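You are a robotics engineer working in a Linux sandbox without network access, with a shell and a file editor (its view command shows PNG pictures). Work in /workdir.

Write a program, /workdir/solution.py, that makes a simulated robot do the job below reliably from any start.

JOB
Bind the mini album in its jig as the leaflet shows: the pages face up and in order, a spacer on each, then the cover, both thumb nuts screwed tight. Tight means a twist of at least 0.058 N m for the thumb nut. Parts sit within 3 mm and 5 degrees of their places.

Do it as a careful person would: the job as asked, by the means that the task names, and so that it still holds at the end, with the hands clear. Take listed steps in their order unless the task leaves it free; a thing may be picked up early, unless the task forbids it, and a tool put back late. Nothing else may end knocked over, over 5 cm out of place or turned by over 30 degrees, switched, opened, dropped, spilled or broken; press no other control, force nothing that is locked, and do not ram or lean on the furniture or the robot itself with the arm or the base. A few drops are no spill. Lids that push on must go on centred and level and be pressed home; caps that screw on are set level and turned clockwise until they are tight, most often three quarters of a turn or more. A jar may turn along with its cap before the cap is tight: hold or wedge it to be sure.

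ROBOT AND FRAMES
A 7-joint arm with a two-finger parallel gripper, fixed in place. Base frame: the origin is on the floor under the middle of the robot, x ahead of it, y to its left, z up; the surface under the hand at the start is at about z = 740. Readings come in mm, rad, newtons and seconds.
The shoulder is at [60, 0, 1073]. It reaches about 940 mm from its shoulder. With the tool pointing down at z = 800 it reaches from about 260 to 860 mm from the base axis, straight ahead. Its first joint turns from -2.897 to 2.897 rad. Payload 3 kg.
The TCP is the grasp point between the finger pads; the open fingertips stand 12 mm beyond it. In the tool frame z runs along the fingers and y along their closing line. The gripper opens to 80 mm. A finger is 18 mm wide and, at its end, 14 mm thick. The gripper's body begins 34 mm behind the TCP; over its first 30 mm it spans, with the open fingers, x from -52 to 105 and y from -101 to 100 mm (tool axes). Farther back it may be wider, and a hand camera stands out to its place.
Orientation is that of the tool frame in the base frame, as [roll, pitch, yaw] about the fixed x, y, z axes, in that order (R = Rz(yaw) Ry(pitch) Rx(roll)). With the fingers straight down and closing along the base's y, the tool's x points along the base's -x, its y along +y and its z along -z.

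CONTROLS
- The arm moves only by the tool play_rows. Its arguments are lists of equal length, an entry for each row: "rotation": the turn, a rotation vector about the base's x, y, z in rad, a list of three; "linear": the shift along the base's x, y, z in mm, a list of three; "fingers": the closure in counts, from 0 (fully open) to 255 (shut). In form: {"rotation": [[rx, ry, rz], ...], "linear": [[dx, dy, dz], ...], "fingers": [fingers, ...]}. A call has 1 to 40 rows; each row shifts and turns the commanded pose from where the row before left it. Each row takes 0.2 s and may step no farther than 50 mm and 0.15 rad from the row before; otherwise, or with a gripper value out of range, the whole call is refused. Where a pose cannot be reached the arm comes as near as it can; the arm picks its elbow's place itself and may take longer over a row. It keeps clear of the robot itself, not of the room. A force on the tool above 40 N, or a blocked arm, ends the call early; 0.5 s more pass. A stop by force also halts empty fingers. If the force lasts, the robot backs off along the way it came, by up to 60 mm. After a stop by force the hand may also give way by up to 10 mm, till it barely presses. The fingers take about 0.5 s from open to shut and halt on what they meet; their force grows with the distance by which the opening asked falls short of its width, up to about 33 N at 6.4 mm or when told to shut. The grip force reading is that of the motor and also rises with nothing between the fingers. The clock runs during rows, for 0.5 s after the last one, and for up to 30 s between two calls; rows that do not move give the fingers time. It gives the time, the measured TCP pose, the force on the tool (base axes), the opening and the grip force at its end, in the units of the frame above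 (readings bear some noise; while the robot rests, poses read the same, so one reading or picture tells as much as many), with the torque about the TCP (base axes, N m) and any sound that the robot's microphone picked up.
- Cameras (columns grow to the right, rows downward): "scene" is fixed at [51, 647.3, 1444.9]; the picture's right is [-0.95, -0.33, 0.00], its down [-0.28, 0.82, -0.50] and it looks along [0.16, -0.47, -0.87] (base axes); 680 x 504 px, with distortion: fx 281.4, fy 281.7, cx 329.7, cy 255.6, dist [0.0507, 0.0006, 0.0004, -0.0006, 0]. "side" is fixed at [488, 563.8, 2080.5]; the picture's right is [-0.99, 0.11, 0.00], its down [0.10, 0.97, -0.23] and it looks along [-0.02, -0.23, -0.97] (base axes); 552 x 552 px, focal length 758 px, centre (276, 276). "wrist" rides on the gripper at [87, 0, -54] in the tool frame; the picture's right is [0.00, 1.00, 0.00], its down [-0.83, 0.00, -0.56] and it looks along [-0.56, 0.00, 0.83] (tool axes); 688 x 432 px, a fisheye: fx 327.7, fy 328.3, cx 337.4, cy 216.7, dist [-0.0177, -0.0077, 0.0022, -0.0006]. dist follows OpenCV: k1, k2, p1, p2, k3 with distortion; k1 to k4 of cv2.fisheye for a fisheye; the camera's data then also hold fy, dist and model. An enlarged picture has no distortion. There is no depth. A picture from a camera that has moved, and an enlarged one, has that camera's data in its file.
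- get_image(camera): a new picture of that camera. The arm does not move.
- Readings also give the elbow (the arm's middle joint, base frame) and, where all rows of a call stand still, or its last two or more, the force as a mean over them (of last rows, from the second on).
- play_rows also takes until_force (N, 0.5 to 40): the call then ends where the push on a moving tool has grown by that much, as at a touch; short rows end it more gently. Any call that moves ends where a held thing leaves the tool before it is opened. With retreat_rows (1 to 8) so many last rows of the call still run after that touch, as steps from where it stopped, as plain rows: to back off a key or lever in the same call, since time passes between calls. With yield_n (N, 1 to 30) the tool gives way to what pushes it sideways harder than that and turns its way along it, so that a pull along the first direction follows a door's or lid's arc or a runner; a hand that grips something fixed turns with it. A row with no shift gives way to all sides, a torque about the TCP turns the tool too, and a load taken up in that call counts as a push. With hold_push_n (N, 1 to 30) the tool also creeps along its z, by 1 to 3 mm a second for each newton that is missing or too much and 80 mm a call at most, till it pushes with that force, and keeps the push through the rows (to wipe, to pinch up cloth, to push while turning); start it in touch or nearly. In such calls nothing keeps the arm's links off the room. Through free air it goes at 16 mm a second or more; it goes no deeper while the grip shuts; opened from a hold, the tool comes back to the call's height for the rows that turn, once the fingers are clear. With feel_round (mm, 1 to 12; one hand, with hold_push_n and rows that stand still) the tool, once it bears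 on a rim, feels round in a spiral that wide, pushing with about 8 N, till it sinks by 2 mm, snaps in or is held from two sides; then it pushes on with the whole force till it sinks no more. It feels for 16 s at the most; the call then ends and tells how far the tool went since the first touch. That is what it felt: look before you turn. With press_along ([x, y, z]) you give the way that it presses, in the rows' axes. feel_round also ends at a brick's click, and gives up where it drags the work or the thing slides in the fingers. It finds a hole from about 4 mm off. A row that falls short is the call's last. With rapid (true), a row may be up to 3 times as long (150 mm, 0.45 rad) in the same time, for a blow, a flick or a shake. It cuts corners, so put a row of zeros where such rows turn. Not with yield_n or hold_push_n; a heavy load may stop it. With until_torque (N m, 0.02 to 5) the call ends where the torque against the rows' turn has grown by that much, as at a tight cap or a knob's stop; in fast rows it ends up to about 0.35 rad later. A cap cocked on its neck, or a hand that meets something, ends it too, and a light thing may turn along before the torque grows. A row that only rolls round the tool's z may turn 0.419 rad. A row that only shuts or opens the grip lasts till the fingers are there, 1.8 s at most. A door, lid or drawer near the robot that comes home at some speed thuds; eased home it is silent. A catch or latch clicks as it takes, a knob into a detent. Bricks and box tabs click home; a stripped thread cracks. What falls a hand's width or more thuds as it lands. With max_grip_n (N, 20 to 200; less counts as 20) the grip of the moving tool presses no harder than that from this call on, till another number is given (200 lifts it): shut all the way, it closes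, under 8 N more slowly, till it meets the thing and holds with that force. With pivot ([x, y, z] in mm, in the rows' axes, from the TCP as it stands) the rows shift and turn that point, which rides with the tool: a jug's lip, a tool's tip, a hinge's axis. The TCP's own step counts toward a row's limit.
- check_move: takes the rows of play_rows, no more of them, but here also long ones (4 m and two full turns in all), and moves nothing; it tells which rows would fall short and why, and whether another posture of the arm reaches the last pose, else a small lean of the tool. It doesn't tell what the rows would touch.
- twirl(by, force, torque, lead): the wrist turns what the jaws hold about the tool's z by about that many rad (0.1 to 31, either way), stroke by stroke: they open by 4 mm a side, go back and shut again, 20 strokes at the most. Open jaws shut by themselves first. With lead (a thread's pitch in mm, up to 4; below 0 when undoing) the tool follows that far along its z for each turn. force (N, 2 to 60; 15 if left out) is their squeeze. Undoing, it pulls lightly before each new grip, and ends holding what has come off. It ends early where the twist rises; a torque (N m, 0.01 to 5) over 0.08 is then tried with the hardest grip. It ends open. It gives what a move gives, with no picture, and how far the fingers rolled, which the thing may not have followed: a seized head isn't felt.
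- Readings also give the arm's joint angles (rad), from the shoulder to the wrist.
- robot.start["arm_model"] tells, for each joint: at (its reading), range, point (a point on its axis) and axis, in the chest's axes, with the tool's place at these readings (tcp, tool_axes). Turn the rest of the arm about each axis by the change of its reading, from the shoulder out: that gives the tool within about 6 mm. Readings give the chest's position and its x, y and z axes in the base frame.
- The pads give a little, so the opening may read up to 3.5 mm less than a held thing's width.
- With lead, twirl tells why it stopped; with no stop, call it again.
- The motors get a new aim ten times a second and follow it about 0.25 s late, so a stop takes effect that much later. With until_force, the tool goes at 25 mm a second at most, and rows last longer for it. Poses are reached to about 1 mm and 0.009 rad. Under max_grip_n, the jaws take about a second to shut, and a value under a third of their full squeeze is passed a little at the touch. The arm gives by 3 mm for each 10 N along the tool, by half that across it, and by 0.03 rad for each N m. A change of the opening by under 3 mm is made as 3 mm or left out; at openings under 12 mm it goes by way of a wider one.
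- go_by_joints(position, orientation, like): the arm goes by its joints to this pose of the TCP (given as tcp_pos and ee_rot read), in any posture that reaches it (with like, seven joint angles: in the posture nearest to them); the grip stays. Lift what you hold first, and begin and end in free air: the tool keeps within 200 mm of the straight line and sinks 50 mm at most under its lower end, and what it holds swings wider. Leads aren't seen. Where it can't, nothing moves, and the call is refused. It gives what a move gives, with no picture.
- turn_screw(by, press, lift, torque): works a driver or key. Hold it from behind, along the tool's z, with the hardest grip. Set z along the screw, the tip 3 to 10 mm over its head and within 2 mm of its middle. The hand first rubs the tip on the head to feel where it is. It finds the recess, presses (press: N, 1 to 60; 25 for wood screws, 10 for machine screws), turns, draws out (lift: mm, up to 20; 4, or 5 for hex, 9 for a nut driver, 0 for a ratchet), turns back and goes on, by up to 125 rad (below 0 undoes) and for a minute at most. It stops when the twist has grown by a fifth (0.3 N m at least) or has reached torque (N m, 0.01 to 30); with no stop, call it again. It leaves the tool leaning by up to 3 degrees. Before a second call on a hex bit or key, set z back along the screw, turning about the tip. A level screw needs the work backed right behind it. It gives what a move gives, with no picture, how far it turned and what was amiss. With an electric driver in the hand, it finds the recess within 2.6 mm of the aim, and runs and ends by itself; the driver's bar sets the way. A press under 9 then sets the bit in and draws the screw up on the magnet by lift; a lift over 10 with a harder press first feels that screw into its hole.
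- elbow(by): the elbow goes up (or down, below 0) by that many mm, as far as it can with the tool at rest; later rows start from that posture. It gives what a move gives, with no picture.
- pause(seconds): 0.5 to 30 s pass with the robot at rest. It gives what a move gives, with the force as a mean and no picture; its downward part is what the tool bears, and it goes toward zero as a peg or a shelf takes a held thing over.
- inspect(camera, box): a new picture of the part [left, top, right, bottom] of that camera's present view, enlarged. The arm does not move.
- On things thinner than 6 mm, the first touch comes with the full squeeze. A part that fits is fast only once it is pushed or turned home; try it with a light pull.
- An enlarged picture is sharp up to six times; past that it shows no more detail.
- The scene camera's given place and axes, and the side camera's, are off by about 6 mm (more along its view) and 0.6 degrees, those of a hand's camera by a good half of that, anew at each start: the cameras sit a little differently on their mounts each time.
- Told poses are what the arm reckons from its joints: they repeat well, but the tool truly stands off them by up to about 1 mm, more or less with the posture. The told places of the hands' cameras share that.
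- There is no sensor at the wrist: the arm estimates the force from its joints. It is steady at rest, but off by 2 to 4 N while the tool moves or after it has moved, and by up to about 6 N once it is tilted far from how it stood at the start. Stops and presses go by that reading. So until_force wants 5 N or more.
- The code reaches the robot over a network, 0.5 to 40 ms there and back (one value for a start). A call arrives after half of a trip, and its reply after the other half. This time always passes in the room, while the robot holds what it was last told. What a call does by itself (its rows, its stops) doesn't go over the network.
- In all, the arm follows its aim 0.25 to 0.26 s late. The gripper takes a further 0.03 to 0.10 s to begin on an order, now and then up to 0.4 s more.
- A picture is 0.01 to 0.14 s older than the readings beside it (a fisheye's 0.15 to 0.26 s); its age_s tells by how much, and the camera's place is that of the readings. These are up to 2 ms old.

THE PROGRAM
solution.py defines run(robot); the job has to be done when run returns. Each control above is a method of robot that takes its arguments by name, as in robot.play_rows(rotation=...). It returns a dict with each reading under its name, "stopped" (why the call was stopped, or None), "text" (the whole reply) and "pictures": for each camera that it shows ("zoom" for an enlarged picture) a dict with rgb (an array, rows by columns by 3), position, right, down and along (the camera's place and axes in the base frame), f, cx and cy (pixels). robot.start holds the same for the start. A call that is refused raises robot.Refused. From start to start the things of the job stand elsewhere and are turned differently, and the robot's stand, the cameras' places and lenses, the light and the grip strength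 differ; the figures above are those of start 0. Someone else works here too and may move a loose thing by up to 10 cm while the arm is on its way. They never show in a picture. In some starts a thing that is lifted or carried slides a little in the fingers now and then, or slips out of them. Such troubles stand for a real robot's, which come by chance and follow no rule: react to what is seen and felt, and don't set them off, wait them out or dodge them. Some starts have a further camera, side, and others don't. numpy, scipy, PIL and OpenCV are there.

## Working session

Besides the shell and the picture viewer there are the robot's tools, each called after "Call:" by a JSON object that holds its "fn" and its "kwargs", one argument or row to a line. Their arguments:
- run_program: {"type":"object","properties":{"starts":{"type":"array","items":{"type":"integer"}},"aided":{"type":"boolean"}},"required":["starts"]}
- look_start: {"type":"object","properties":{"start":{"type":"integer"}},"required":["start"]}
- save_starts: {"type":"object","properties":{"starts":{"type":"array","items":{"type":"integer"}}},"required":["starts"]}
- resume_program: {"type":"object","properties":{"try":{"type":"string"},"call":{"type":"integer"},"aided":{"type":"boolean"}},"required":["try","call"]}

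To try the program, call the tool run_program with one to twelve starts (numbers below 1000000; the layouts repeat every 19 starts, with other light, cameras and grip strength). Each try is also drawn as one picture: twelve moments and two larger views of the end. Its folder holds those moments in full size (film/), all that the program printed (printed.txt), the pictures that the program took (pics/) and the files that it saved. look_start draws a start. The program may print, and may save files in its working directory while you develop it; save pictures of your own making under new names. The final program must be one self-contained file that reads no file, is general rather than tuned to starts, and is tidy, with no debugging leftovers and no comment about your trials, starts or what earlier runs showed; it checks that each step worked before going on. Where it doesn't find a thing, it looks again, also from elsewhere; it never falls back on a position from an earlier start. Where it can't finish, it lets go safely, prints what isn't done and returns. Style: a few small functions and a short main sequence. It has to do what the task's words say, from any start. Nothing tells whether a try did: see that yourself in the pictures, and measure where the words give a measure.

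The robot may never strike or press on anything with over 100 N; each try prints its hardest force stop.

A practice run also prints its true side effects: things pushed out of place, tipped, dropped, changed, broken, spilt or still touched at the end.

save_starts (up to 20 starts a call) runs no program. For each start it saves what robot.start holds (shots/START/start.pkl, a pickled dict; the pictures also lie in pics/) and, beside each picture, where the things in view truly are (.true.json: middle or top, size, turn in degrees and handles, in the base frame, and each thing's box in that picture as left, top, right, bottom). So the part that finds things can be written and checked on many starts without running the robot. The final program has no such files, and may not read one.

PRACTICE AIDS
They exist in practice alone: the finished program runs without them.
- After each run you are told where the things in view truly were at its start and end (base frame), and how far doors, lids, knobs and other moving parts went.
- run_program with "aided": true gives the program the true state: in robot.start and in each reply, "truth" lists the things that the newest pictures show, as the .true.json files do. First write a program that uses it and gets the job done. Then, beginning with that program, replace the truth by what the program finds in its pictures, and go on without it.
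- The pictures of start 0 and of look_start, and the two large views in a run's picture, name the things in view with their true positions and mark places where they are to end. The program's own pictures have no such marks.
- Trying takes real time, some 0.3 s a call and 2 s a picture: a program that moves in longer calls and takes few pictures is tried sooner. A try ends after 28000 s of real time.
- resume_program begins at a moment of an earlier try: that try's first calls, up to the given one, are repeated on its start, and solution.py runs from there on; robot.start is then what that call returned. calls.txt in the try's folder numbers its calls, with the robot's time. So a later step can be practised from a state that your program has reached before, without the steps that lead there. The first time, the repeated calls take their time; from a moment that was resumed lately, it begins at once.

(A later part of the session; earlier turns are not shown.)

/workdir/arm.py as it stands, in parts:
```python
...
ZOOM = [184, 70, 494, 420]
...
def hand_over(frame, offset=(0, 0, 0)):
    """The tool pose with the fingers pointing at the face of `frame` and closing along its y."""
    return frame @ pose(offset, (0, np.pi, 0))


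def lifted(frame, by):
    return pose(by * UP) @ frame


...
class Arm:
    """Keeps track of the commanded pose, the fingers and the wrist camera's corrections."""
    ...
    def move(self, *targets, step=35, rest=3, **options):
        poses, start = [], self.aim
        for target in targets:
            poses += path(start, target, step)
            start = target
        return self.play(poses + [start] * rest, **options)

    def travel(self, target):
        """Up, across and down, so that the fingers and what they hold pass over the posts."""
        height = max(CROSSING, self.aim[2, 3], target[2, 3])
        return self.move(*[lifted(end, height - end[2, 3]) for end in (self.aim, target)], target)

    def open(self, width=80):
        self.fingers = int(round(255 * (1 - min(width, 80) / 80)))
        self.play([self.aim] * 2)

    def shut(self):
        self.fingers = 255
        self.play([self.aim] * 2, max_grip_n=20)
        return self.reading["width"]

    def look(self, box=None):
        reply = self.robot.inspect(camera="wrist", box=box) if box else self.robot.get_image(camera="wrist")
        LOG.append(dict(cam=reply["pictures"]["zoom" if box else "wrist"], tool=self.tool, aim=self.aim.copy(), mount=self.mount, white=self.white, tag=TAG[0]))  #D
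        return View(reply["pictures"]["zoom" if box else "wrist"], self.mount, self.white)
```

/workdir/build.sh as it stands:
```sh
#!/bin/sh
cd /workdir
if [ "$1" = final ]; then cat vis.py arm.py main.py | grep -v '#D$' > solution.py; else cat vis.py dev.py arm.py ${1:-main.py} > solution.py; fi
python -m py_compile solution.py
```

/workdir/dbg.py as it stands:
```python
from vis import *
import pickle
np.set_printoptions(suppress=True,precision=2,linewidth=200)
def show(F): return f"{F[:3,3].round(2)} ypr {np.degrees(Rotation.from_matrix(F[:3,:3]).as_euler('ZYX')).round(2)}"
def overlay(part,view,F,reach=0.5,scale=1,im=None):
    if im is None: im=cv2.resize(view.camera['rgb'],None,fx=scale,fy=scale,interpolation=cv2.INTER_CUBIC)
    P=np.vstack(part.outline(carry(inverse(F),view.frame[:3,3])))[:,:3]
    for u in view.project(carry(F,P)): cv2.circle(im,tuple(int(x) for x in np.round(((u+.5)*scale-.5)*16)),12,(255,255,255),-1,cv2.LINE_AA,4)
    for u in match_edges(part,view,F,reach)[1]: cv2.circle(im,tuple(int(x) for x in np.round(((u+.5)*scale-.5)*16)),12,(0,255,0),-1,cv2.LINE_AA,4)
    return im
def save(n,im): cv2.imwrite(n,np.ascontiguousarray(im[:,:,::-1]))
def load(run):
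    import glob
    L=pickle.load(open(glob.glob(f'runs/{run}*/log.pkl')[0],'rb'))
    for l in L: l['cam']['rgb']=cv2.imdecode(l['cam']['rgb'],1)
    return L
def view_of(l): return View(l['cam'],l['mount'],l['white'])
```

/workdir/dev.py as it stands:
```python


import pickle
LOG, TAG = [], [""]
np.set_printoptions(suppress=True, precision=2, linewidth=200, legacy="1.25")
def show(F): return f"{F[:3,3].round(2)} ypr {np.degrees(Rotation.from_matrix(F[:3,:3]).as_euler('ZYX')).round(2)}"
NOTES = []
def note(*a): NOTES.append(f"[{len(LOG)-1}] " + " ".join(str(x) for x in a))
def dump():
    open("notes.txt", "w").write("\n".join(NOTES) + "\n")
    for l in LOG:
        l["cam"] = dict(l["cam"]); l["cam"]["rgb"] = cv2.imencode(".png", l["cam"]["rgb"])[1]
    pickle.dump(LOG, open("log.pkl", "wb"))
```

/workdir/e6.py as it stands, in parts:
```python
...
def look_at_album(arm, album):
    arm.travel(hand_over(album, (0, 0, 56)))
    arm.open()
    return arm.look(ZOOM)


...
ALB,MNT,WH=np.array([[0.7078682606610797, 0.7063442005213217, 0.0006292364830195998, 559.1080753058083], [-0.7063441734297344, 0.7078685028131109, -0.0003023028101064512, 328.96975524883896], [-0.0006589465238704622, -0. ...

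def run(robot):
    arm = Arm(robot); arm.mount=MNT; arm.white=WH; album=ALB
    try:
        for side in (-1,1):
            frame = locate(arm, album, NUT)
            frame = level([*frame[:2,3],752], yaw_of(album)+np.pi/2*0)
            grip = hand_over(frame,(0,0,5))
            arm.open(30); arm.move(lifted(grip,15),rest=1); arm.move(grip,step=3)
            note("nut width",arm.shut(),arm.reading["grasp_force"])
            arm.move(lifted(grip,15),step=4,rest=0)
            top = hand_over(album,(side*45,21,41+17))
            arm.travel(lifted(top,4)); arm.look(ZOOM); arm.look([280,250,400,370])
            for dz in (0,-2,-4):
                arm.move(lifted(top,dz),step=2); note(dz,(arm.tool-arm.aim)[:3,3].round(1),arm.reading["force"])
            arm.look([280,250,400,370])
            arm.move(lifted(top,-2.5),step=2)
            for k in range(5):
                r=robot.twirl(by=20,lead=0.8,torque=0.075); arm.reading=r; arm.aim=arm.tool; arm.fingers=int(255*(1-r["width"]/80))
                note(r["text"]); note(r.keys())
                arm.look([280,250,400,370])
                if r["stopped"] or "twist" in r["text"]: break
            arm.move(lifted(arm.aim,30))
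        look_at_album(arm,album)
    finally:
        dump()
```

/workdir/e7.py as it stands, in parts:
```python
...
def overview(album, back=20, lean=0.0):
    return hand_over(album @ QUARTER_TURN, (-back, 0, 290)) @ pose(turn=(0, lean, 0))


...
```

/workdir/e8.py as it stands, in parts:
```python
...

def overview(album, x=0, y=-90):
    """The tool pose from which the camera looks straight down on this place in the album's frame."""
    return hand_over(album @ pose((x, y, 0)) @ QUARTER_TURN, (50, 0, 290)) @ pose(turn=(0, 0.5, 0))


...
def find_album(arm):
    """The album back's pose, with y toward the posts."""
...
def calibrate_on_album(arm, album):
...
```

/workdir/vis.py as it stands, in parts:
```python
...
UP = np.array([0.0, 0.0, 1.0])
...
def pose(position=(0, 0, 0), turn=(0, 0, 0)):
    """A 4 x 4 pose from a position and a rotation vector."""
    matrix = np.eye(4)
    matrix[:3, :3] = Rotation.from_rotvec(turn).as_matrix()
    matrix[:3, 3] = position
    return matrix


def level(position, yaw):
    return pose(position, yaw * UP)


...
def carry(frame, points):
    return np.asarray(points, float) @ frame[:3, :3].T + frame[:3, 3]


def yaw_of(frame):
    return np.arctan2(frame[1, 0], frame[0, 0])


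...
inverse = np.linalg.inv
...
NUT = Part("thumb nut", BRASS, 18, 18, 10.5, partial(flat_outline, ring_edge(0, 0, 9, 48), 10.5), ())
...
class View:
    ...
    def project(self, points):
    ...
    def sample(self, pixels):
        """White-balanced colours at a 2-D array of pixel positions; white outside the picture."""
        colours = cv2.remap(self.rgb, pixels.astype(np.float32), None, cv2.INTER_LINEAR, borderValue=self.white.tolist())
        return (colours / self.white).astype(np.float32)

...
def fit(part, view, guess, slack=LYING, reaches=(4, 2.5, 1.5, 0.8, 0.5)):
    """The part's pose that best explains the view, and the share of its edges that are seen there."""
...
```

View /workdir/v/a.png

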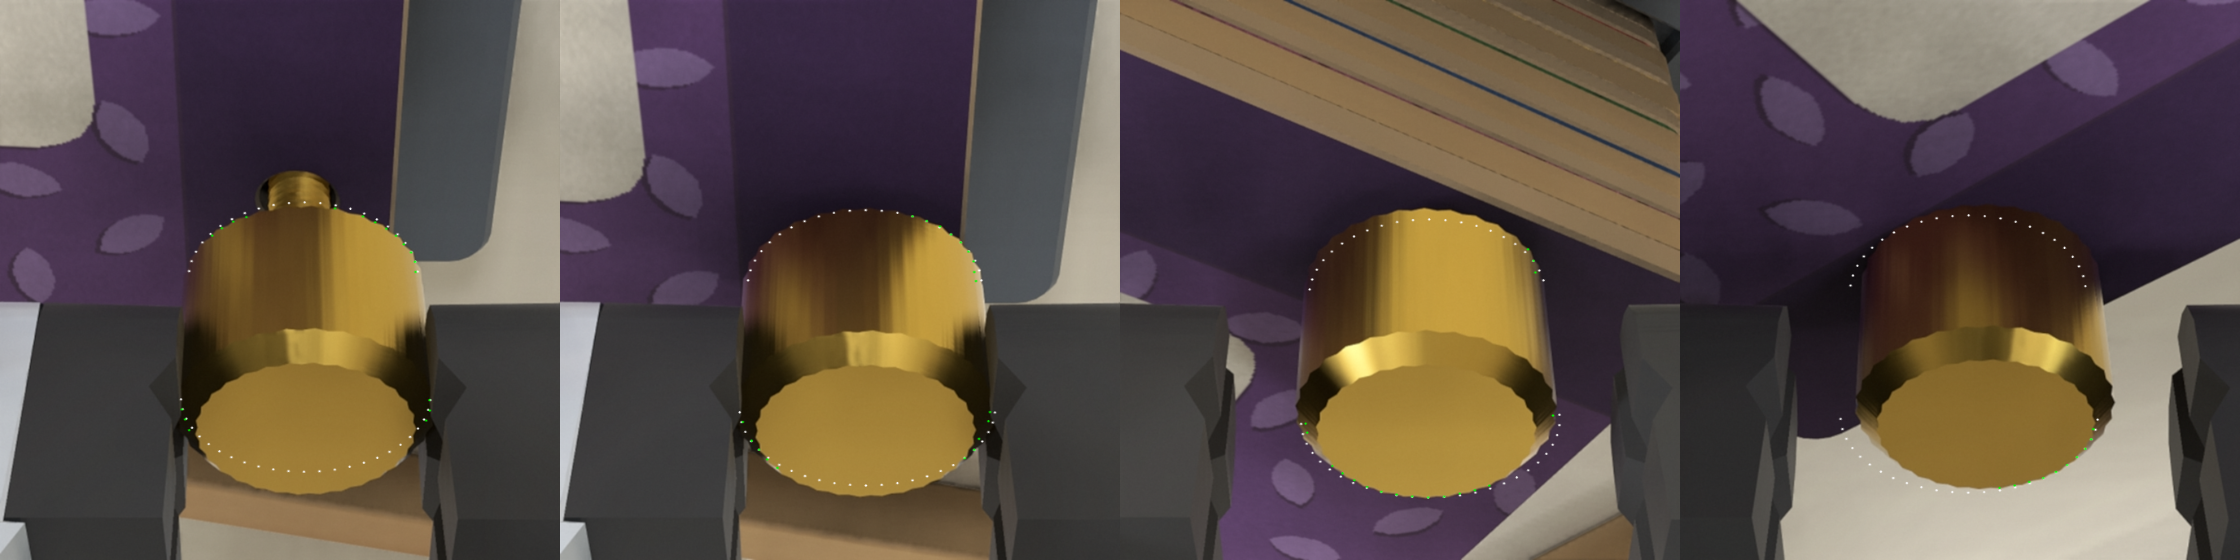

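```bash
cd /workdir && python - <<'E'
s=open('e6.py').read()
head=s[:s.index('def run(robot)')]
open('e9.py','w').write(head+'''
def run(robot):
    arm = Arm(robot); arm.mount=MNT; arm.white=WH; album=ALB
    try:
        frame = level([436.0,553.5,750.5], yaw_of(album))
        arm.travel(hand_over(frame,(0,0,65)))
        frame = level([*fit(NUT, arm.look(ZOOM), frame)[0][:2,3],750.5], yaw_of(album))
        grip = hand_over(frame,(0,0,6.5))
        arm.open(28); arm.move(lifted(grip,15),rest=1); arm.move(grip,step=3)
        note("nut width",arm.shut(),arm.reading["grasp_force"])
        arm.move(lifted(grip,15),step=4,rest=0)
        arm.move(lifted(grip,30)); arm.look([280,250,400,370])
        def top(d): return hand_over(album,(45+d[0],21+d[1],41+17))
        arm.travel(lifted(top((0,0)),4)); arm.look([280,250,400,370])
        for d in ((0,0),(1,0),(-1,0),(0,1),(0,-1),(1.8,0),(-1.8,0),(0,1.8),(0,-1.8),(2.6,0),(-2.6,0),(0,2.6),(0,-2.6),(3.4,0),(-3.4,0)):
            arm.move(lifted(top(d),2),step=2)
            out=[]
            for dz in (-2,-4.5):
                arm.move(lifted(top(d),dz),step=1.3); out.append(((inverse(album)@arm.tool)[:3,3]-(45,21,58)).round(1)); out.append(arm.reading["force"][2])
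            note(d,*out)
            arm.move(lifted(top(d),2),step=2,rest=0)
        arm.move(lifted(top((0,0)),4)); arm.look([280,250,400,370])
        d=(2,0)
        arm.move(lifted(top(d),2),step=2); arm.move(lifted(top(d),-3.5),step=1.3)
        for k in range(4):
            r=robot.twirl(by=5 if k==0 else 20,lead=0.8,torque=0.075); arm.reading=r; arm.aim=arm.tool; arm.fingers=int(255*(1-r["width"]/80))
            note(r["stopped"], r["fingers rolled"], r["strokes"], ((inverse(album)@arm.tool)[:3,3]-(45,21,58)).round(1), r["force"], r["joint angles"])
            arm.look([280,250,400,370])
            if r["stopped"]: break
        arm.move(lifted(arm.aim,30))
        look_at_album(arm,album)
        far = lifted(pose(album[:3,:3]@(0,330,0))@arm.aim,250)
        arm.move(lifted(arm.aim,250)); arm.move(far); note(arm.reading["stopped"], arm.reading["text"], arm.reading.keys())
    finally:
        dump()
''')
E
./build.sh e9.py
```

```text
(no output)
```

Call:
{"fn": "resume_program", "kwargs": {
  "try": "008_start0",
  "call": 344
}}

```text
start 0: the program ran to its end; ended at 809 s after 87 calls; force stops 0; side effects: none; picture: runs/014_start0/film.png
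truly, at the start (base frame, mm): heart page middle [331.0, 414.0, 755.0], turned -29.0 degrees; spacer strip middle [408.0, 176.0, 754.0], turned -37.0 degrees; star page middle [570.0, 105.0, 755.0], turned -64.0 degrees; spacer strip middle [428.0, 204.0, 754.0], turned -37.0 degrees; leaf page middle [285.0, 337.0, 755.0], turned -32.0 degrees; spacer strip middle [449.0, 231.0, 754.0], turned -37.0 degrees; butterfly page middle [726.0, 193.0, 755.0], turned -58.0 degrees; spacer strip middle [469.0, 258.0, 754.0], turned -37.0 degrees; flower page middle [377.0, 491.0, 755.0], turned -33.0 degrees; spacer strip middle [489.0, 285.0, 754.0], turned -37.0 degrees; album cover middle [648.0, 149.0, 753.0], turned -60.0 degrees; thumb nut middle [436.0, 554.0, 746.0], turned 18.0 degrees; thumb nut middle [597.0, 430.0, 746.0], turned 108.0 degrees; spacer rest middle [449.0, 231.0, 746.0], turned -37.0 degrees; album back middle [559.0, 329.0, 778.0], turned -45.0 degrees; page rest middle [648.0, 149.0, 746.0], turned -61.0 degrees
truly, at the end (base frame, mm): heart page middle [559.0, 328.0, 762.0], turned -45.0 degrees; spacer strip middle [574.0, 343.0, 763.0], turned -45.0 degrees; star page middle [560.0, 328.0, 768.0], turned -45.0 degrees; spacer strip middle [574.0, 343.0, 775.0], turned -45.0 degrees; leaf page middle [559.0, 329.0, 774.0], turned -45.0 degrees; spacer strip middle [574.0, 343.0, 781.0], turned -45.0 degrees; butterfly page middle [559.0, 329.0, 780.0], turned -45.0 degrees; spacer strip middle [574.0, 343.0, 787.0], turned -45.0 degrees; flower page middle [560.0, 329.0, 786.0], turned -45.0 degrees; spacer strip middle [574.0, 343.0, 769.0], turned -45.0 degrees; album cover middle [559.0, 328.0, 790.0], turned -45.0 degrees; thumb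 nut middle [606.0, 312.0, 798.0], turned 24.0 degrees; thumb nut middle [597.0, 430.0, 746.0], turned 108.0 degrees; leaflet middle [723.0, 513.0, 873.0], turned -46.0 degrees; album back middle [559.0, 328.0, 778.0], turned -45.0 degrees; page rest middle [648.0, 149.0, 746.0], turned -61.0 degrees
```

```bash
cd /workdir && cat runs/014_start0/notes.txt | cut -c1-400; cat > t18.py <<'E'
from dbg import *
L=load('014')
save('v/a.png',np.hstack([cv2.resize(l['cam']['rgb'],(330,330)) for l in L[1:7]]))
E
python t18.py
```

```text
[0] nut width 17.2 18.8
[2] (0, 0) [-0.1 -0.4 -1.3] 0.4 [ 0.  -0.2 -3.1] 3.7
[2] (1, 0) [ 0.8 -0.2 -1.1] 3.7 [ 0.8 -0.  -1.3] 8.3
[2] (-1, 0) [-0.4 -0.3 -1.8] 0.0 [-0.1 -0.5 -2.9] 2.8
[2] (0, 1) [-0.3  0.2 -1.7] 0.5 [-0.1  0.2 -3. ] 2.6
[2] (0, -1) [ 0.4 -1.2 -1. ] 0.4 [ 0.4 -1.1 -2.9] 3.6
[2] (1.8, 0) [ 0.7 -0.  -0.7] 2.3 [ 0.6  0.2 -1.4] 6.5
[2] (-1.8, 0) [-0.9 -0.4 -1.1] 1.5 [-0.2 -0.5 -3. ] 1.9
[2] (0, 1.8) [ 0.1  0.5 -2.1] 1.9 [-0.1  1.  -2.8] 5.1
[2] (0, -1.8) [ 0.1 -1.9 -1.1] -0.4 [ 0.1 -1.2 -2.5] 3.8
[2] (2.6, 0) [1.7 0.4 0.4] 2.3 [1.6 0.6 0.3] 7.8
[2] (-2.6, 0) [-0.7 -0.2 -0.9] 2.6 [-0.2 -0.1 -2.1] 3.5
[2] (0, 2.6) [-0.2  1.7 -1.6] 1.8 [-0.1  1.7 -1.7] 5.0
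[2] (0, -2.6) [-0.2 -2.  -0.7] 0.8 [-0.1 -1.3 -1.3] 2.4
[2] (3.4, 0) [2.1 0.4 1.1] 5.8 [2.1 0.7 0.7] 10.1
[2] (-3.4, 0) [-0.8 -0.5  0.1] 1.3 [-0.2 -0.4 -1.9] 3.7
[3] None 4.992 4 [ 1.  -0.2 -2.3] [0.5, 0.9, 1.1] [0.475, 0.613, 0.044, 1.906, -0.054, 0.62, 0.061]
[4] None 17.977 7 [ 1.   0.2 -5.1] [-1.0, 0.4, 0.7] [0.867, 0.663, -0.363, 1.88, 0.351, 0.675, 2.072]
[5] the twist at the wrist rose to the torque asked for 14.434 7 [ 0.6 -0.4 -6.4] [0.7, 0.9, 0.0] [0.475, 0.625, 0.047, 1.894, -0.068, 0.637, 0.415]
[7] None clock: 809.2
tcp_pos: [689.8, 459.7, 1063.2]
ee_rot: [-3.142, 0.0, 2.363]
force: [-0.3, 1.1, 0.4]
moment: [0.01, 0.0, 0.05]
width: 79.6
grasp_force: 0.1
joint angles: [0.653, 1.021, -0.073, 0.499, 0.063, 1.623, 1.396]
elbow: [312.1, 185.0, 1168.1]
out of reach, approached as far as the arm can: row 6 (row 6: the arm is stretched; short by 13.0 mm and 0.0 rad)
joints allow a turn about the tool's z of: [0.698, -5.061]
chest position: [0.1, -0.0, 1073.1]
chest axes: [[1.0, 0.0, -0.0001], [0.0, 1.0, 0.0], [0.0001, 0.0, 1.0]]
stops so far: 2, the hardest at 40 N dict_keys(['stopped', 'text', 'clock', 'tcp_pos', 'ee_rot', 'force', 'moment', 'width', 'grasp_force', 'joint angles', 'elbow', 'out of reach, approached as far as the arm can', "joints allow a turn about the tool's z of", 'chest position', 'chest axes', 'stops so far', 'pictures'])
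```

View /workdir/v/a.png

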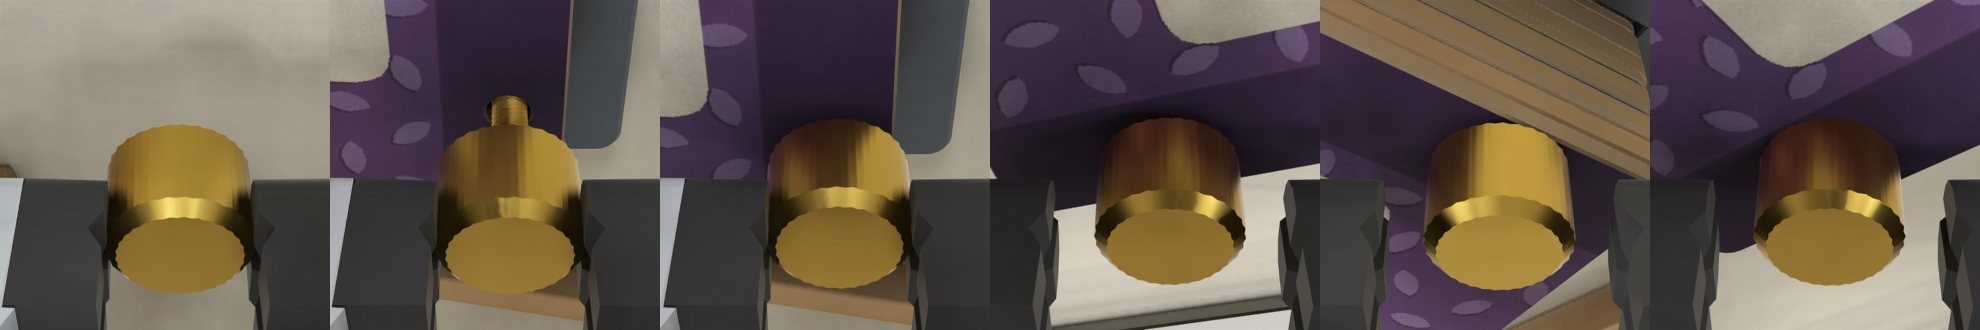

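```bash
cd /workdir && python - <<'E'
s=open('e8.py').read()
head=s[:s.index('def run(robot)')]
head=head.replace('def overview(album, x=0, y=-90):','def overview(album, x=0, y=-90, lean=0.5):').replace('pose(turn=(0, 0.5, 0))','pose(turn=(0, lean, 0))')
open('e10.py','w').write(head+'''
def run(robot):
    arm = Arm(robot)
    try:
        album = calibrate_on_album(arm, find_album(arm))
        pickle.dump(album, open("album.pkl", "wb"))
        for x,y,lean in ((0,-90,0.5),(-40,-90,-0.2),(40,-90,-0.2),(120,-90,0.15),(-120,-90,0.15)):
            arm.travel(overview(album,x,y,lean)); view = arm.look()
            note((arm.tool - overview(album,x,y,lean))[:3, 3].round(), arm.reading["joint angles"])
    finally:
        dump()
''')
E
./build.sh e10.py
```

```text
(no output)
```

Call:
{"fn": "run_program", "kwargs": {
  "starts": [22,26,31,35,36]
}}

```text
start 22: the program ran to its end; ended at 40 s after 24 calls; force stops 0; side effects: none; picture: runs/015_start22/film.png
truly, at the start (base frame, mm): heart page middle [-13.0, 483.0, 755.0], turned 13.0 degrees; spacer strip middle [180.0, 317.0, 754.0], turned -17.0 degrees; star page middle [411.0, 399.0, 755.0], turned -12.0 degrees; spacer strip middle [190.0, 350.0, 754.0], turned -17.0 degrees; leaf page middle [4.0, 395.0, 755.0], turned 10.0 degrees; spacer strip middle [200.0, 382.0, 754.0], turned -17.0 degrees; butterfly page middle [439.0, 577.0, 755.0], turned -6.0 degrees; spacer strip middle [210.0, 415.0, 754.0], turned -17.0 degrees; flower page middle [-30.0, 572.0, 755.0], turned 9.0 degrees; spacer strip middle [219.0, 448.0, 754.0], turned -17.0 degrees; album cover middle [425.0, 488.0, 753.0], turned -8.0 degrees; thumb nut middle [106.0, 447.0, 746.0], turned 7.0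 degrees; thumb nut middle [230.0, 586.0, 746.0], turned -69.0 degrees; page rest middle [-13.0, 483.0, 746.0], turned 11.0 degrees; moon hanger middle [-480.0, 669.0, 780.0], turned 0.0 degrees; notched rail middle [-480.0, 597.0, 762.0], turned 0.0 degrees
truly, at the end (base frame, mm): heart page middle [-13.0, 483.0, 755.0], turned 13.0 degrees; spacer strip middle [180.0, 317.0, 754.0], turned -17.0 degrees; star page middle [411.0, 399.0, 755.0], turned -12.0 degrees; spacer strip middle [190.0, 350.0, 754.0], turned -17.0 degrees; leaf page middle [4.0, 395.0, 755.0], turned 10.0 degrees; spacer strip middle [200.0, 382.0, 754.0], turned -17.0 degrees; butterfly page middle [439.0, 577.0, 755.0], turned -6.0 degrees; spacer strip middle [210.0, 415.0, 754.0], turned -17.0 degrees; flower page middle [-30.0, 572.0, 755.0], turned 9.0 degrees; spacer strip middle [219.0, 448.0, 754.0], turned -17.0 degrees; album cover middle [425.0, 488.0, 753.0], turned -8.0 degrees; thumb nut middle [106.0, 447.0, 746.0], turned 7.0 degrees; thumb nut middle [230.0, 586.0, 746.0], turned -69.0 degrees; album back middle [213.0, 528.0, 778.0], turned 0.0 degrees; page rest middle [-13.0, 483.0, 746.0], turned 11.0 degrees; spacer rest middle [200.0, 382.0, 746.0], turned -17.0 degrees

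start 26: the program ran to its end; ended at 39 s after 24 calls; force stops 0; side effects: none; picture: runs/015_start26/film.png
truly, at the start (base frame, mm): heart page middle [223.0, 452.0, 755.0], turned -40.0 degrees; spacer strip middle [306.0, 208.0, 754.0], turned -28.0 degrees; star page middle [464.0, 85.0, 755.0], turned -48.0 degrees; spacer strip middle [322.0, 238.0, 754.0], turned -28.0 degrees; leaf page middle [164.0, 385.0, 755.0], turned -43.0 degrees; spacer strip middle [338.0, 268.0, 754.0], turned -28.0 degrees; butterfly page middle [592.0, 211.0, 755.0], turned -42.0 degrees; spacer strip middle [354.0, 298.0, 754.0], turned -28.0 degrees; flower page middle [283.0, 519.0, 755.0], turned -44.0 degrees; spacer strip middle [370.0, 328.0, 754.0], turned -28.0 degrees; album cover middle [528.0, 148.0, 753.0], turned -44.0 degrees; thumb nut middle [500.0, 436.0, 746.0], turned 55.0 degrees; thumb nut middle [642.0, 118.0, 746.0], turned 124.0 degrees; album back middle [453.0, 364.0, 778.0], turned -45.0 degrees; page rest middle [223.0, 452.0, 746.0], turned -42.0 degrees; spacer rest middle [338.0, 268.0, 746.0], turned -28.0 degrees
truly, at the end (base frame, mm): heart page middle [223.0, 452.0, 755.0], turned -40.0 degrees; spacer strip middle [306.0, 208.0, 754.0], turned -28.0 degrees; star page middle [464.0, 85.0, 755.0], turned -48.0 degrees; spacer strip middle [322.0, 238.0, 754.0], turned -28.0 degrees; leaf page middle [164.0, 385.0, 755.0], turned -43.0 degrees; spacer strip middle [338.0, 268.0, 754.0], turned -28.0 degrees; butterfly page middle [592.0, 211.0, 755.0], turned -42.0 degrees; spacer strip middle [354.0, 298.0, 754.0], turned -28.0 degrees; flower page middle [283.0, 519.0, 755.0], turned -44.0 degrees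; spacer strip middle [370.0, 328.0, 754.0], turned -28.0 degrees; album cover middle [528.0, 148.0, 753.0], turned -44.0 degrees; thumb nut middle [500.0, 436.0, 746.0], turned 55.0 degrees; thumb nut middle [642.0, 118.0, 746.0], turned 124.0 degrees; album back middle [453.0, 364.0, 778.0], turned -45.0 degrees; page rest middle [223.0, 452.0, 746.0], turned -42.0 degrees; spacer rest middle [338.0, 268.0, 746.0], turned -28.0 degrees

start 31: the program ran to its end; ended at 39 s after 24 calls; force stops 0; side effects: none; picture: runs/015_start31/film.png
truly, at the start (base frame, mm): heart page middle [244.0, 491.0, 755.0], turned -43.0 degrees; spacer strip middle [359.0, 151.0, 754.0], turned -22.0 degrees; star page middle [495.0, 59.0, 755.0], turned -47.0 degrees; spacer strip middle [371.0, 183.0, 754.0], turned -22.0 degrees; leaf page middle [180.0, 427.0, 755.0], turned -46.0 degrees; spacer strip middle [384.0, 214.0, 754.0], turned -22.0 degrees; butterfly page middle [620.0, 188.0, 755.0], turned -41.0 degrees; spacer strip middle [396.0, 246.0, 754.0], turned -22.0 degrees; flower page middle [307.0, 555.0, 755.0], turned -47.0 degrees; spacer strip middle [409.0, 278.0, 754.0], turned -22.0 degrees; album cover middle [558.0, 124.0, 753.0], turned -43.0 degrees; thumb nut middle [486.0, 470.0, 746.0], turned -115.0 degrees; thumb nut middle [711.0, 389.0, 746.0], turned -80.0 degrees; spacer rest middle [384.0, 214.0, 746.0], turned -22.0 degrees; album back middle [453.0, 364.0, 778.0], turned -45.0 degrees; page rest middle [558.0, 124.0, 746.0], turned -44.0 degrees
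truly, at the end (base frame, mm): heart page middle [244.0, 491.0, 755.0], turned -43.0 degrees; spacer strip middle [359.0, 151.0, 754.0], turned -22.0 degrees; star page middle [495.0, 59.0, 755.0], turned -47.0 degrees; spacer strip middle [371.0, 183.0, 754.0], turned -22.0 degrees; leaf page middle [180.0, 427.0, 755.0], turned -46.0 degrees; spacer strip middle [384.0, 214.0, 754.0], turned -22.0 degrees; butterfly page middle [620.0, 188.0, 755.0], turned -41.0 degrees; spacer strip middle [396.0, 246.0, 754.0], turned -22.0 degrees; flower page middle [307.0, 555.0, 755.0], turned -47.0 degrees; spacer strip middle [409.0, 278.0, 754.0], turned -22.0 degrees; album cover middle [558.0, 124.0, 753.0], turned -43.0 degrees; thumb nut middle [486.0, 470.0, 746.0], turned -115.0 degrees; thumb nut middle [711.0, 389.0, 746.0], turned -80.0 degrees; album back middle [453.0, 364.0, 778.0], turned -45.0 degrees; page rest middle [244.0, 491.0, 746.0], turned -45.0 degrees; leaflet middle [562.0, 590.0, 873.0], turned -48.0 degrees

start 35: the program ran to its end; ended at 39 s after 24 calls; force stops 0; side effects: none; picture: runs/015_start35/film.png
truly, at the start (base frame, mm): heart page middle [445.0, 432.0, 755.0], turned -27.0 degrees; spacer strip middle [471.0, 156.0, 754.0], turned -34.0 degrees; star page middle [620.0, 52.0, 755.0], turned -53.0 degrees; spacer strip middle [490.0, 185.0, 754.0], turned -34.0 degrees; leaf page middle [401.0, 354.0, 755.0], turned -30.0 degrees; spacer strip middle [509.0, 213.0, 754.0], turned -34.0 degrees; butterfly page middle [758.0, 167.0, 755.0], turned -47.0 degrees; spacer strip middle [528.0, 241.0, 754.0], turned -34.0 degrees; flower page middle [489.0, 511.0, 755.0], turned -31.0 degrees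; spacer strip middle [546.0, 270.0, 754.0], turned -34.0 degrees; album cover middle [689.0, 110.0, 753.0], turned -49.0 degrees; thumb nut middle [636.0, 457.0, 746.0], turned 44.0 degrees; thumb nut middle [734.0, 384.0, 746.0], turned 55.0 degrees; spacer rest middle [509.0, 213.0, 746.0], turned -34.0 degrees; page rest middle [445.0, 432.0, 746.0], turned -29.0 degrees; album back middle [630.0, 329.0, 778.0], turned -45.0 degrees
truly, at the end (base frame, mm): heart page middle [445.0, 432.0, 755.0], turned -27.0 degrees; spacer strip middle [471.0, 156.0, 754.0], turned -34.0 degrees; star page middle [620.0, 52.0, 755.0], turned -53.0 degrees; spacer strip middle [490.0, 185.0, 754.0], turned -34.0 degrees; leaf page middle [401.0, 354.0, 755.0], turned -30.0 degrees; spacer strip middle [509.0, 213.0, 754.0], turned -34.0 degrees; butterfly page middle [758.0, 167.0, 755.0], turned -47.0 degrees; spacer strip middle [528.0, 241.0, 754.0], turned -34.0 degrees; flower page middle [489.0, 511.0, 755.0], turned -31.0 degrees; spacer strip middle [546.0, 270.0, 754.0], turned -34.0 degrees; album cover middle [689.0, 110.0, 753.0], turned -49.0 degrees; thumb nut middle [636.0, 457.0, 746.0], turned 44.0 degrees; thumb nut middle [734.0, 384.0, 746.0], turned 55.0 degrees; page rest middle [445.0, 432.0, 746.0], turned -29.0 degrees; album back middle [630.0, 329.0, 778.0], turned -45.0 degrees; spacer rest middle [509.0, 213.0, 746.0], turned -34.0 degrees

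start 36: the program ran to its end; ended at 39 s after 24 calls; force stops 0; side effects: none; picture: runs/015_start36/film.png
truly, at the start (base frame, mm): heart page middle [378.0, 542.0, 755.0], turned -52.0 degrees; spacer strip middle [408.0, 242.0, 754.0], turned -42.0 degrees; star page middle [595.0, 122.0, 755.0], turned -47.0 degrees; spacer strip middle [431.0, 267.0, 754.0], turned -42.0 degrees; leaf page middle [305.0, 489.0, 755.0], turned -55.0 degrees; spacer strip middle [454.0, 293.0, 754.0], turned -42.0 degrees; butterfly page middle [720.0, 252.0, 755.0], turned -41.0 degrees; spacer strip middle [476.0, 318.0, 754.0], turned -42.0 degrees; flower page middle [451.0, 595.0, 755.0], turned -56.0 degrees; spacer strip middle [499.0, 343.0, 754.0], turned -42.0 degrees; album cover middle [658.0, 187.0, 753.0], turned -43.0 degrees; thumb nut middle [528.0, 519.0, 746.0], turned -30.0 degrees; thumb nut middle [458.0, 446.0, 746.0], turned -109.0 degrees; page rest middle [378.0, 542.0, 746.0], turned -54.0 degrees; spacer rest middle [454.0, 293.0, 746.0], turned -42.0 degrees; album back middle [559.0, 400.0, 778.0], turned -45.0 degrees
truly, at the end (base frame, mm): heart page middle [378.0, 542.0, 755.0], turned -52.0 degrees; spacer strip middle [408.0, 242.0, 754.0], turned -42.0 degrees; star page middle [595.0, 122.0, 755.0], turned -47.0 degrees; spacer strip middle [431.0, 267.0, 754.0], turned -42.0 degrees; leaf page middle [305.0, 489.0, 755.0], turned -55.0 degrees; spacer strip middle [454.0, 293.0, 754.0], turned -42.0 degrees; butterfly page middle [720.0, 252.0, 755.0], turned -41.0 degrees; spacer strip middle [476.0, 318.0, 754.0], turned -42.0 degrees; flower page middle [451.0, 595.0, 755.0], turned -56.0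 degrees; spacer strip middle [499.0, 343.0, 754.0], turned -42.0 degrees; album cover middle [658.0, 187.0, 753.0], turned -43.0 degrees; thumb nut middle [528.0, 519.0, 746.0], turned -30.0 degrees; thumb nut middle [458.0, 446.0, 746.0], turned -109.0 degrees; album back middle [559.0, 400.0, 778.0], turned -45.0 degrees; page rest middle [378.0, 542.0, 746.0], turned -54.0 degrees; spacer rest middle [454.0, 293.0, 746.0], turned -42.0 degrees
```

```bash
cd /workdir && cat runs/015_start35/notes.txt | cut -c1-200; cat > t19.py <<'E'
from dbg import *
import glob,time
def tall_points(views, album):
    x, y = np.meshgrid(np.arange(-800, 800, 2.0), np.arange(60, 760, 2.0))
    ground = carry(album, np.dstack([x, y, 0 * x]))
    greys = [np.uint8(np.clip(160 * view.sample(view.project(ground)).mean(2), 0, 255)) for view in views]
    matcher = cv2.StereoBM_create(64, 11)
    matcher.setTextureThreshold(900); matcher.setUniquenessRatio(25); matcher.setSpeckleWindowSize(150); matcher.setSpeckleRange(8)
    shift = matcher.compute(*greys) / 8
    eye, other = (view.frame[:3, 3] for view in views)
    points = ground + (eye - ground) * (shift / (shift + np.linalg.norm(eye - other)))[..., None]
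    return points[(shift > 0) & (points[..., 2] > 785)], greys, shift
rows=[]
for d in sorted(glob.glob('runs/015_*')):
    L=load(d[5:]); album=pickle.load(open(d+'/album.pkl','rb'))
    t=time.time(); P,g,sh=tall_points([view_of(L[8]),view_of(L[9])],album); print(d,len(P),time.time()-t)
    Q=carry(inverse(album),P)
    top=np.full((350,400,3),255,np.uint8); side=top.copy()
    for q in Q[::2]:
        cv2.circle(top,(int(q[0]/2+200),int(350-q[1]/1.2)),0,(int(min(255,q[2])),0,200-int(min(200,q[2]))),-1)
        cv2.circle(side,(int(q[1]),int(330-q[2])),0,(0,0,0),-1)
    rows.append(np.hstack([cv2.resize(L[8]['cam']['rgb'],(557,350)),cv2.resize(np.dstack([g[0]]*3)[::-1],(500,350)),cv2.resize(cv2.applyColorMap(np.uint8(np.clip(sh*2,0,255)),cv2.COLORMAP_JET)[::-1],(500,350)),top,side]))
save('v/a.png',np.vstack(rows))
E
python t19.py
```

```text
[-1] album guess 0.9 [630. 332. 759.] ypr [136.   0.   0.]
[0] album 0.94 0.95 [630.24 327.62 752.75] ypr [134.43   0.01   0.01]
[6] mount [ 0.15  0.38 -4.13] ypr [-0.43 -0.02 -0.03] album [630.19 328.21 758.64] ypr [-44.73  -0.01  -0.08]
[7] [ 0. -0. -0.] [0.726, 0.611, -0.258, 1.229, -0.002, 1.801, -0.314]
[8] [ 0. -0.  0.] [0.773, 0.115, -0.22, 2.042, 0.096, 0.794, -0.295]
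[9] [-0.  0. -0.] [0.677, 0.187, -0.258, 1.948, 0.155, 0.831, -0.459]
[10] [-0. -0. -0.] [0.634, 0.487, -0.363, 1.456, 0.098, 1.361, -0.518]
[11] [-0. -0.  0.] [0.902, 0.258, -0.22, 1.765, 0.042, 1.276, -0.12]
runs/015_start22 33903 0.06913614273071289
runs/015_start26 45741 0.05960965156555176
runs/015_start31 53402 0.050553321838378906
runs/015_start35 35000 0.048844337463378906
runs/015_start36 45327 0.05060386657714844
```

View /workdir/v/a.png

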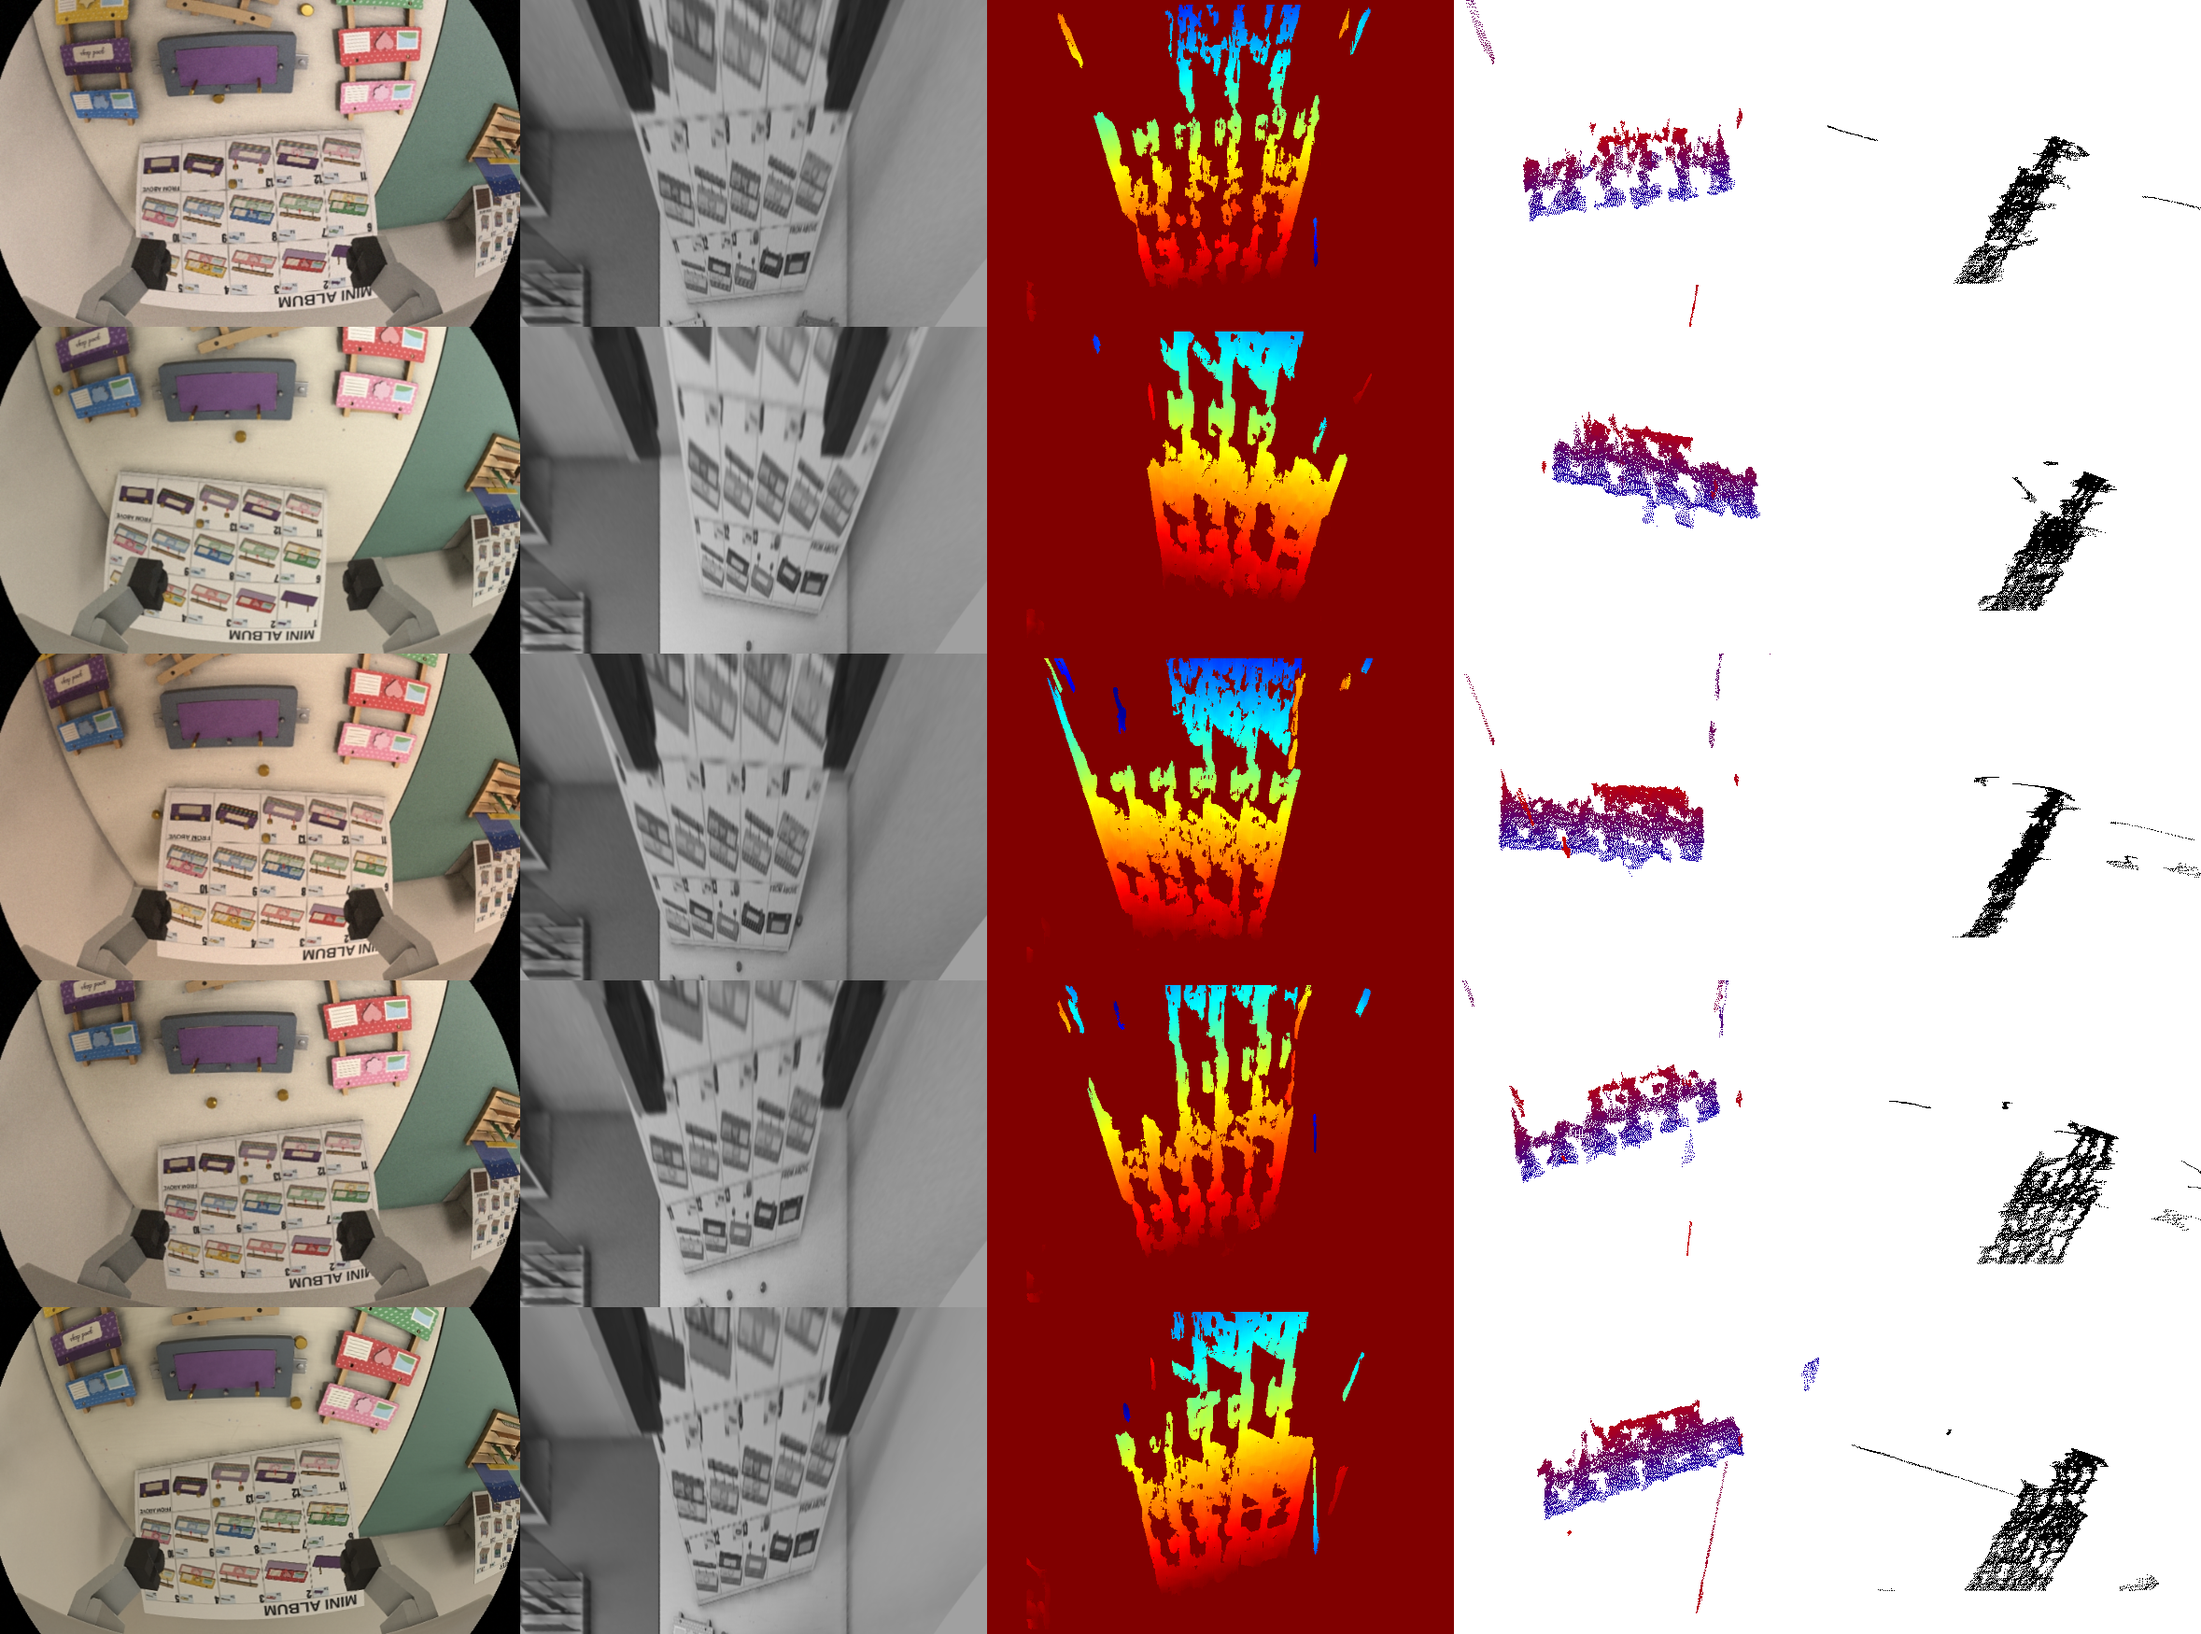

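```bash
cd /workdir && cat > t19.py <<'E'
from dbg import *
import glob,time,json
def leaflet(views, album):
    x, y = np.meshgrid(np.arange(-800, 800, 2.0), np.arange(60, 760, 2.0))
    ground = np.dstack([x, y, 0 * x])
    greys = [np.uint8(np.clip(160 * view.sample(view.project(carry(album, ground))).mean(2), 0, 255)) for view in views]
    matcher = cv2.StereoBM_create(64, 11)
    matcher.setTextureThreshold(900); matcher.setUniquenessRatio(25); matcher.setSpeckleWindowSize(150); matcher.setSpeckleRange(8)
    shift = matcher.compute(*greys) / 8
    eye, other = (carry(inverse(album), view.frame[:3, 3]) for view in views)
    points = (ground + (eye - ground) * (shift / (shift + np.linalg.norm(eye - other)))[..., None])[shift > 5]
    def sheet(p): return pose((0, p[0], 0), p[1] * UP) @ pose(turn=(-p[2], 0, 0))
    best = least_squares(lambda p: carry(inverse(sheet(p)), points[::10])[:, 1], (np.median(points[:,1]), 0, 0), loss="cauchy", f_scale=5, x_scale=(100,1,1))
    x, y, z = carry(inverse(sheet(best.x)), points).T
    print(best.x[0].round(), np.degrees(best.x[1:]), (abs(y)<6).mean().round(2), np.percentile(x[abs(y)<6],(0,0.1,0.5,99.5,99.9,100)))
    return sheet(best.x)
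for d in sorted(glob.glob('runs/015_*')):
    L=load(d[5:]); album=pickle.load(open(d+'/album.pkl','rb'))
    S=leaflet([view_of(L[8]),view_of(L[9])],album)
    n=int(d[-2:])%19
    for f in glob.glob(f'shots/{n}/pics/*.true.json'):
        t=json.load(open(f)); t=t if isinstance(t,list) else t.get('things',t)
        for o in t:
            if o['name']=='leaflet':
                c=carry(inverse(album@S),o['centre']); print('   truth',c,c[0]-o['size'][0]/2,c[0]+o['size'][0]/2,o['size'],o['yaw']-np.degrees(yaw_of(album)).round(1))
E
python t19.py
```

```text
144.0 [ 4.44 29.89] 0.89 [-627.98 -618.21 -244.09  193.95  217.52  224.13]
186.0 [-6.7  30.26] 0.9 [-194.58 -192.08 -188.41  240.21  247.29  256.1 ]
142.0 [-2.68 29.65] 0.9 [-305.94 -302.83 -300.49  128.49  130.79  133.87]
   truth [-87.38  22.07 144.12] -297.384541178011 122.61545882198902 [420.0, 193.0, 265.0] -3.1000000000000014
   truth [-87.38  22.07 144.12] -297.384541178011 122.61545882198902 [420.0, 193.0, 265.0] -3.1000000000000014
   truth [-87.38  22.07 144.12] -297.384541178011 122.61545882198902 [420.0, 193.0, 265.0] -3.1000000000000014
198.0 [11.18 30.11] 0.87 [-263.29 -260.81 -259.24  172.1   174.53  177.66]
174.0 [10.95 30.34] 0.93 [-619.92 -210.22 -204.04  221.78  225.56  229.46]
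```

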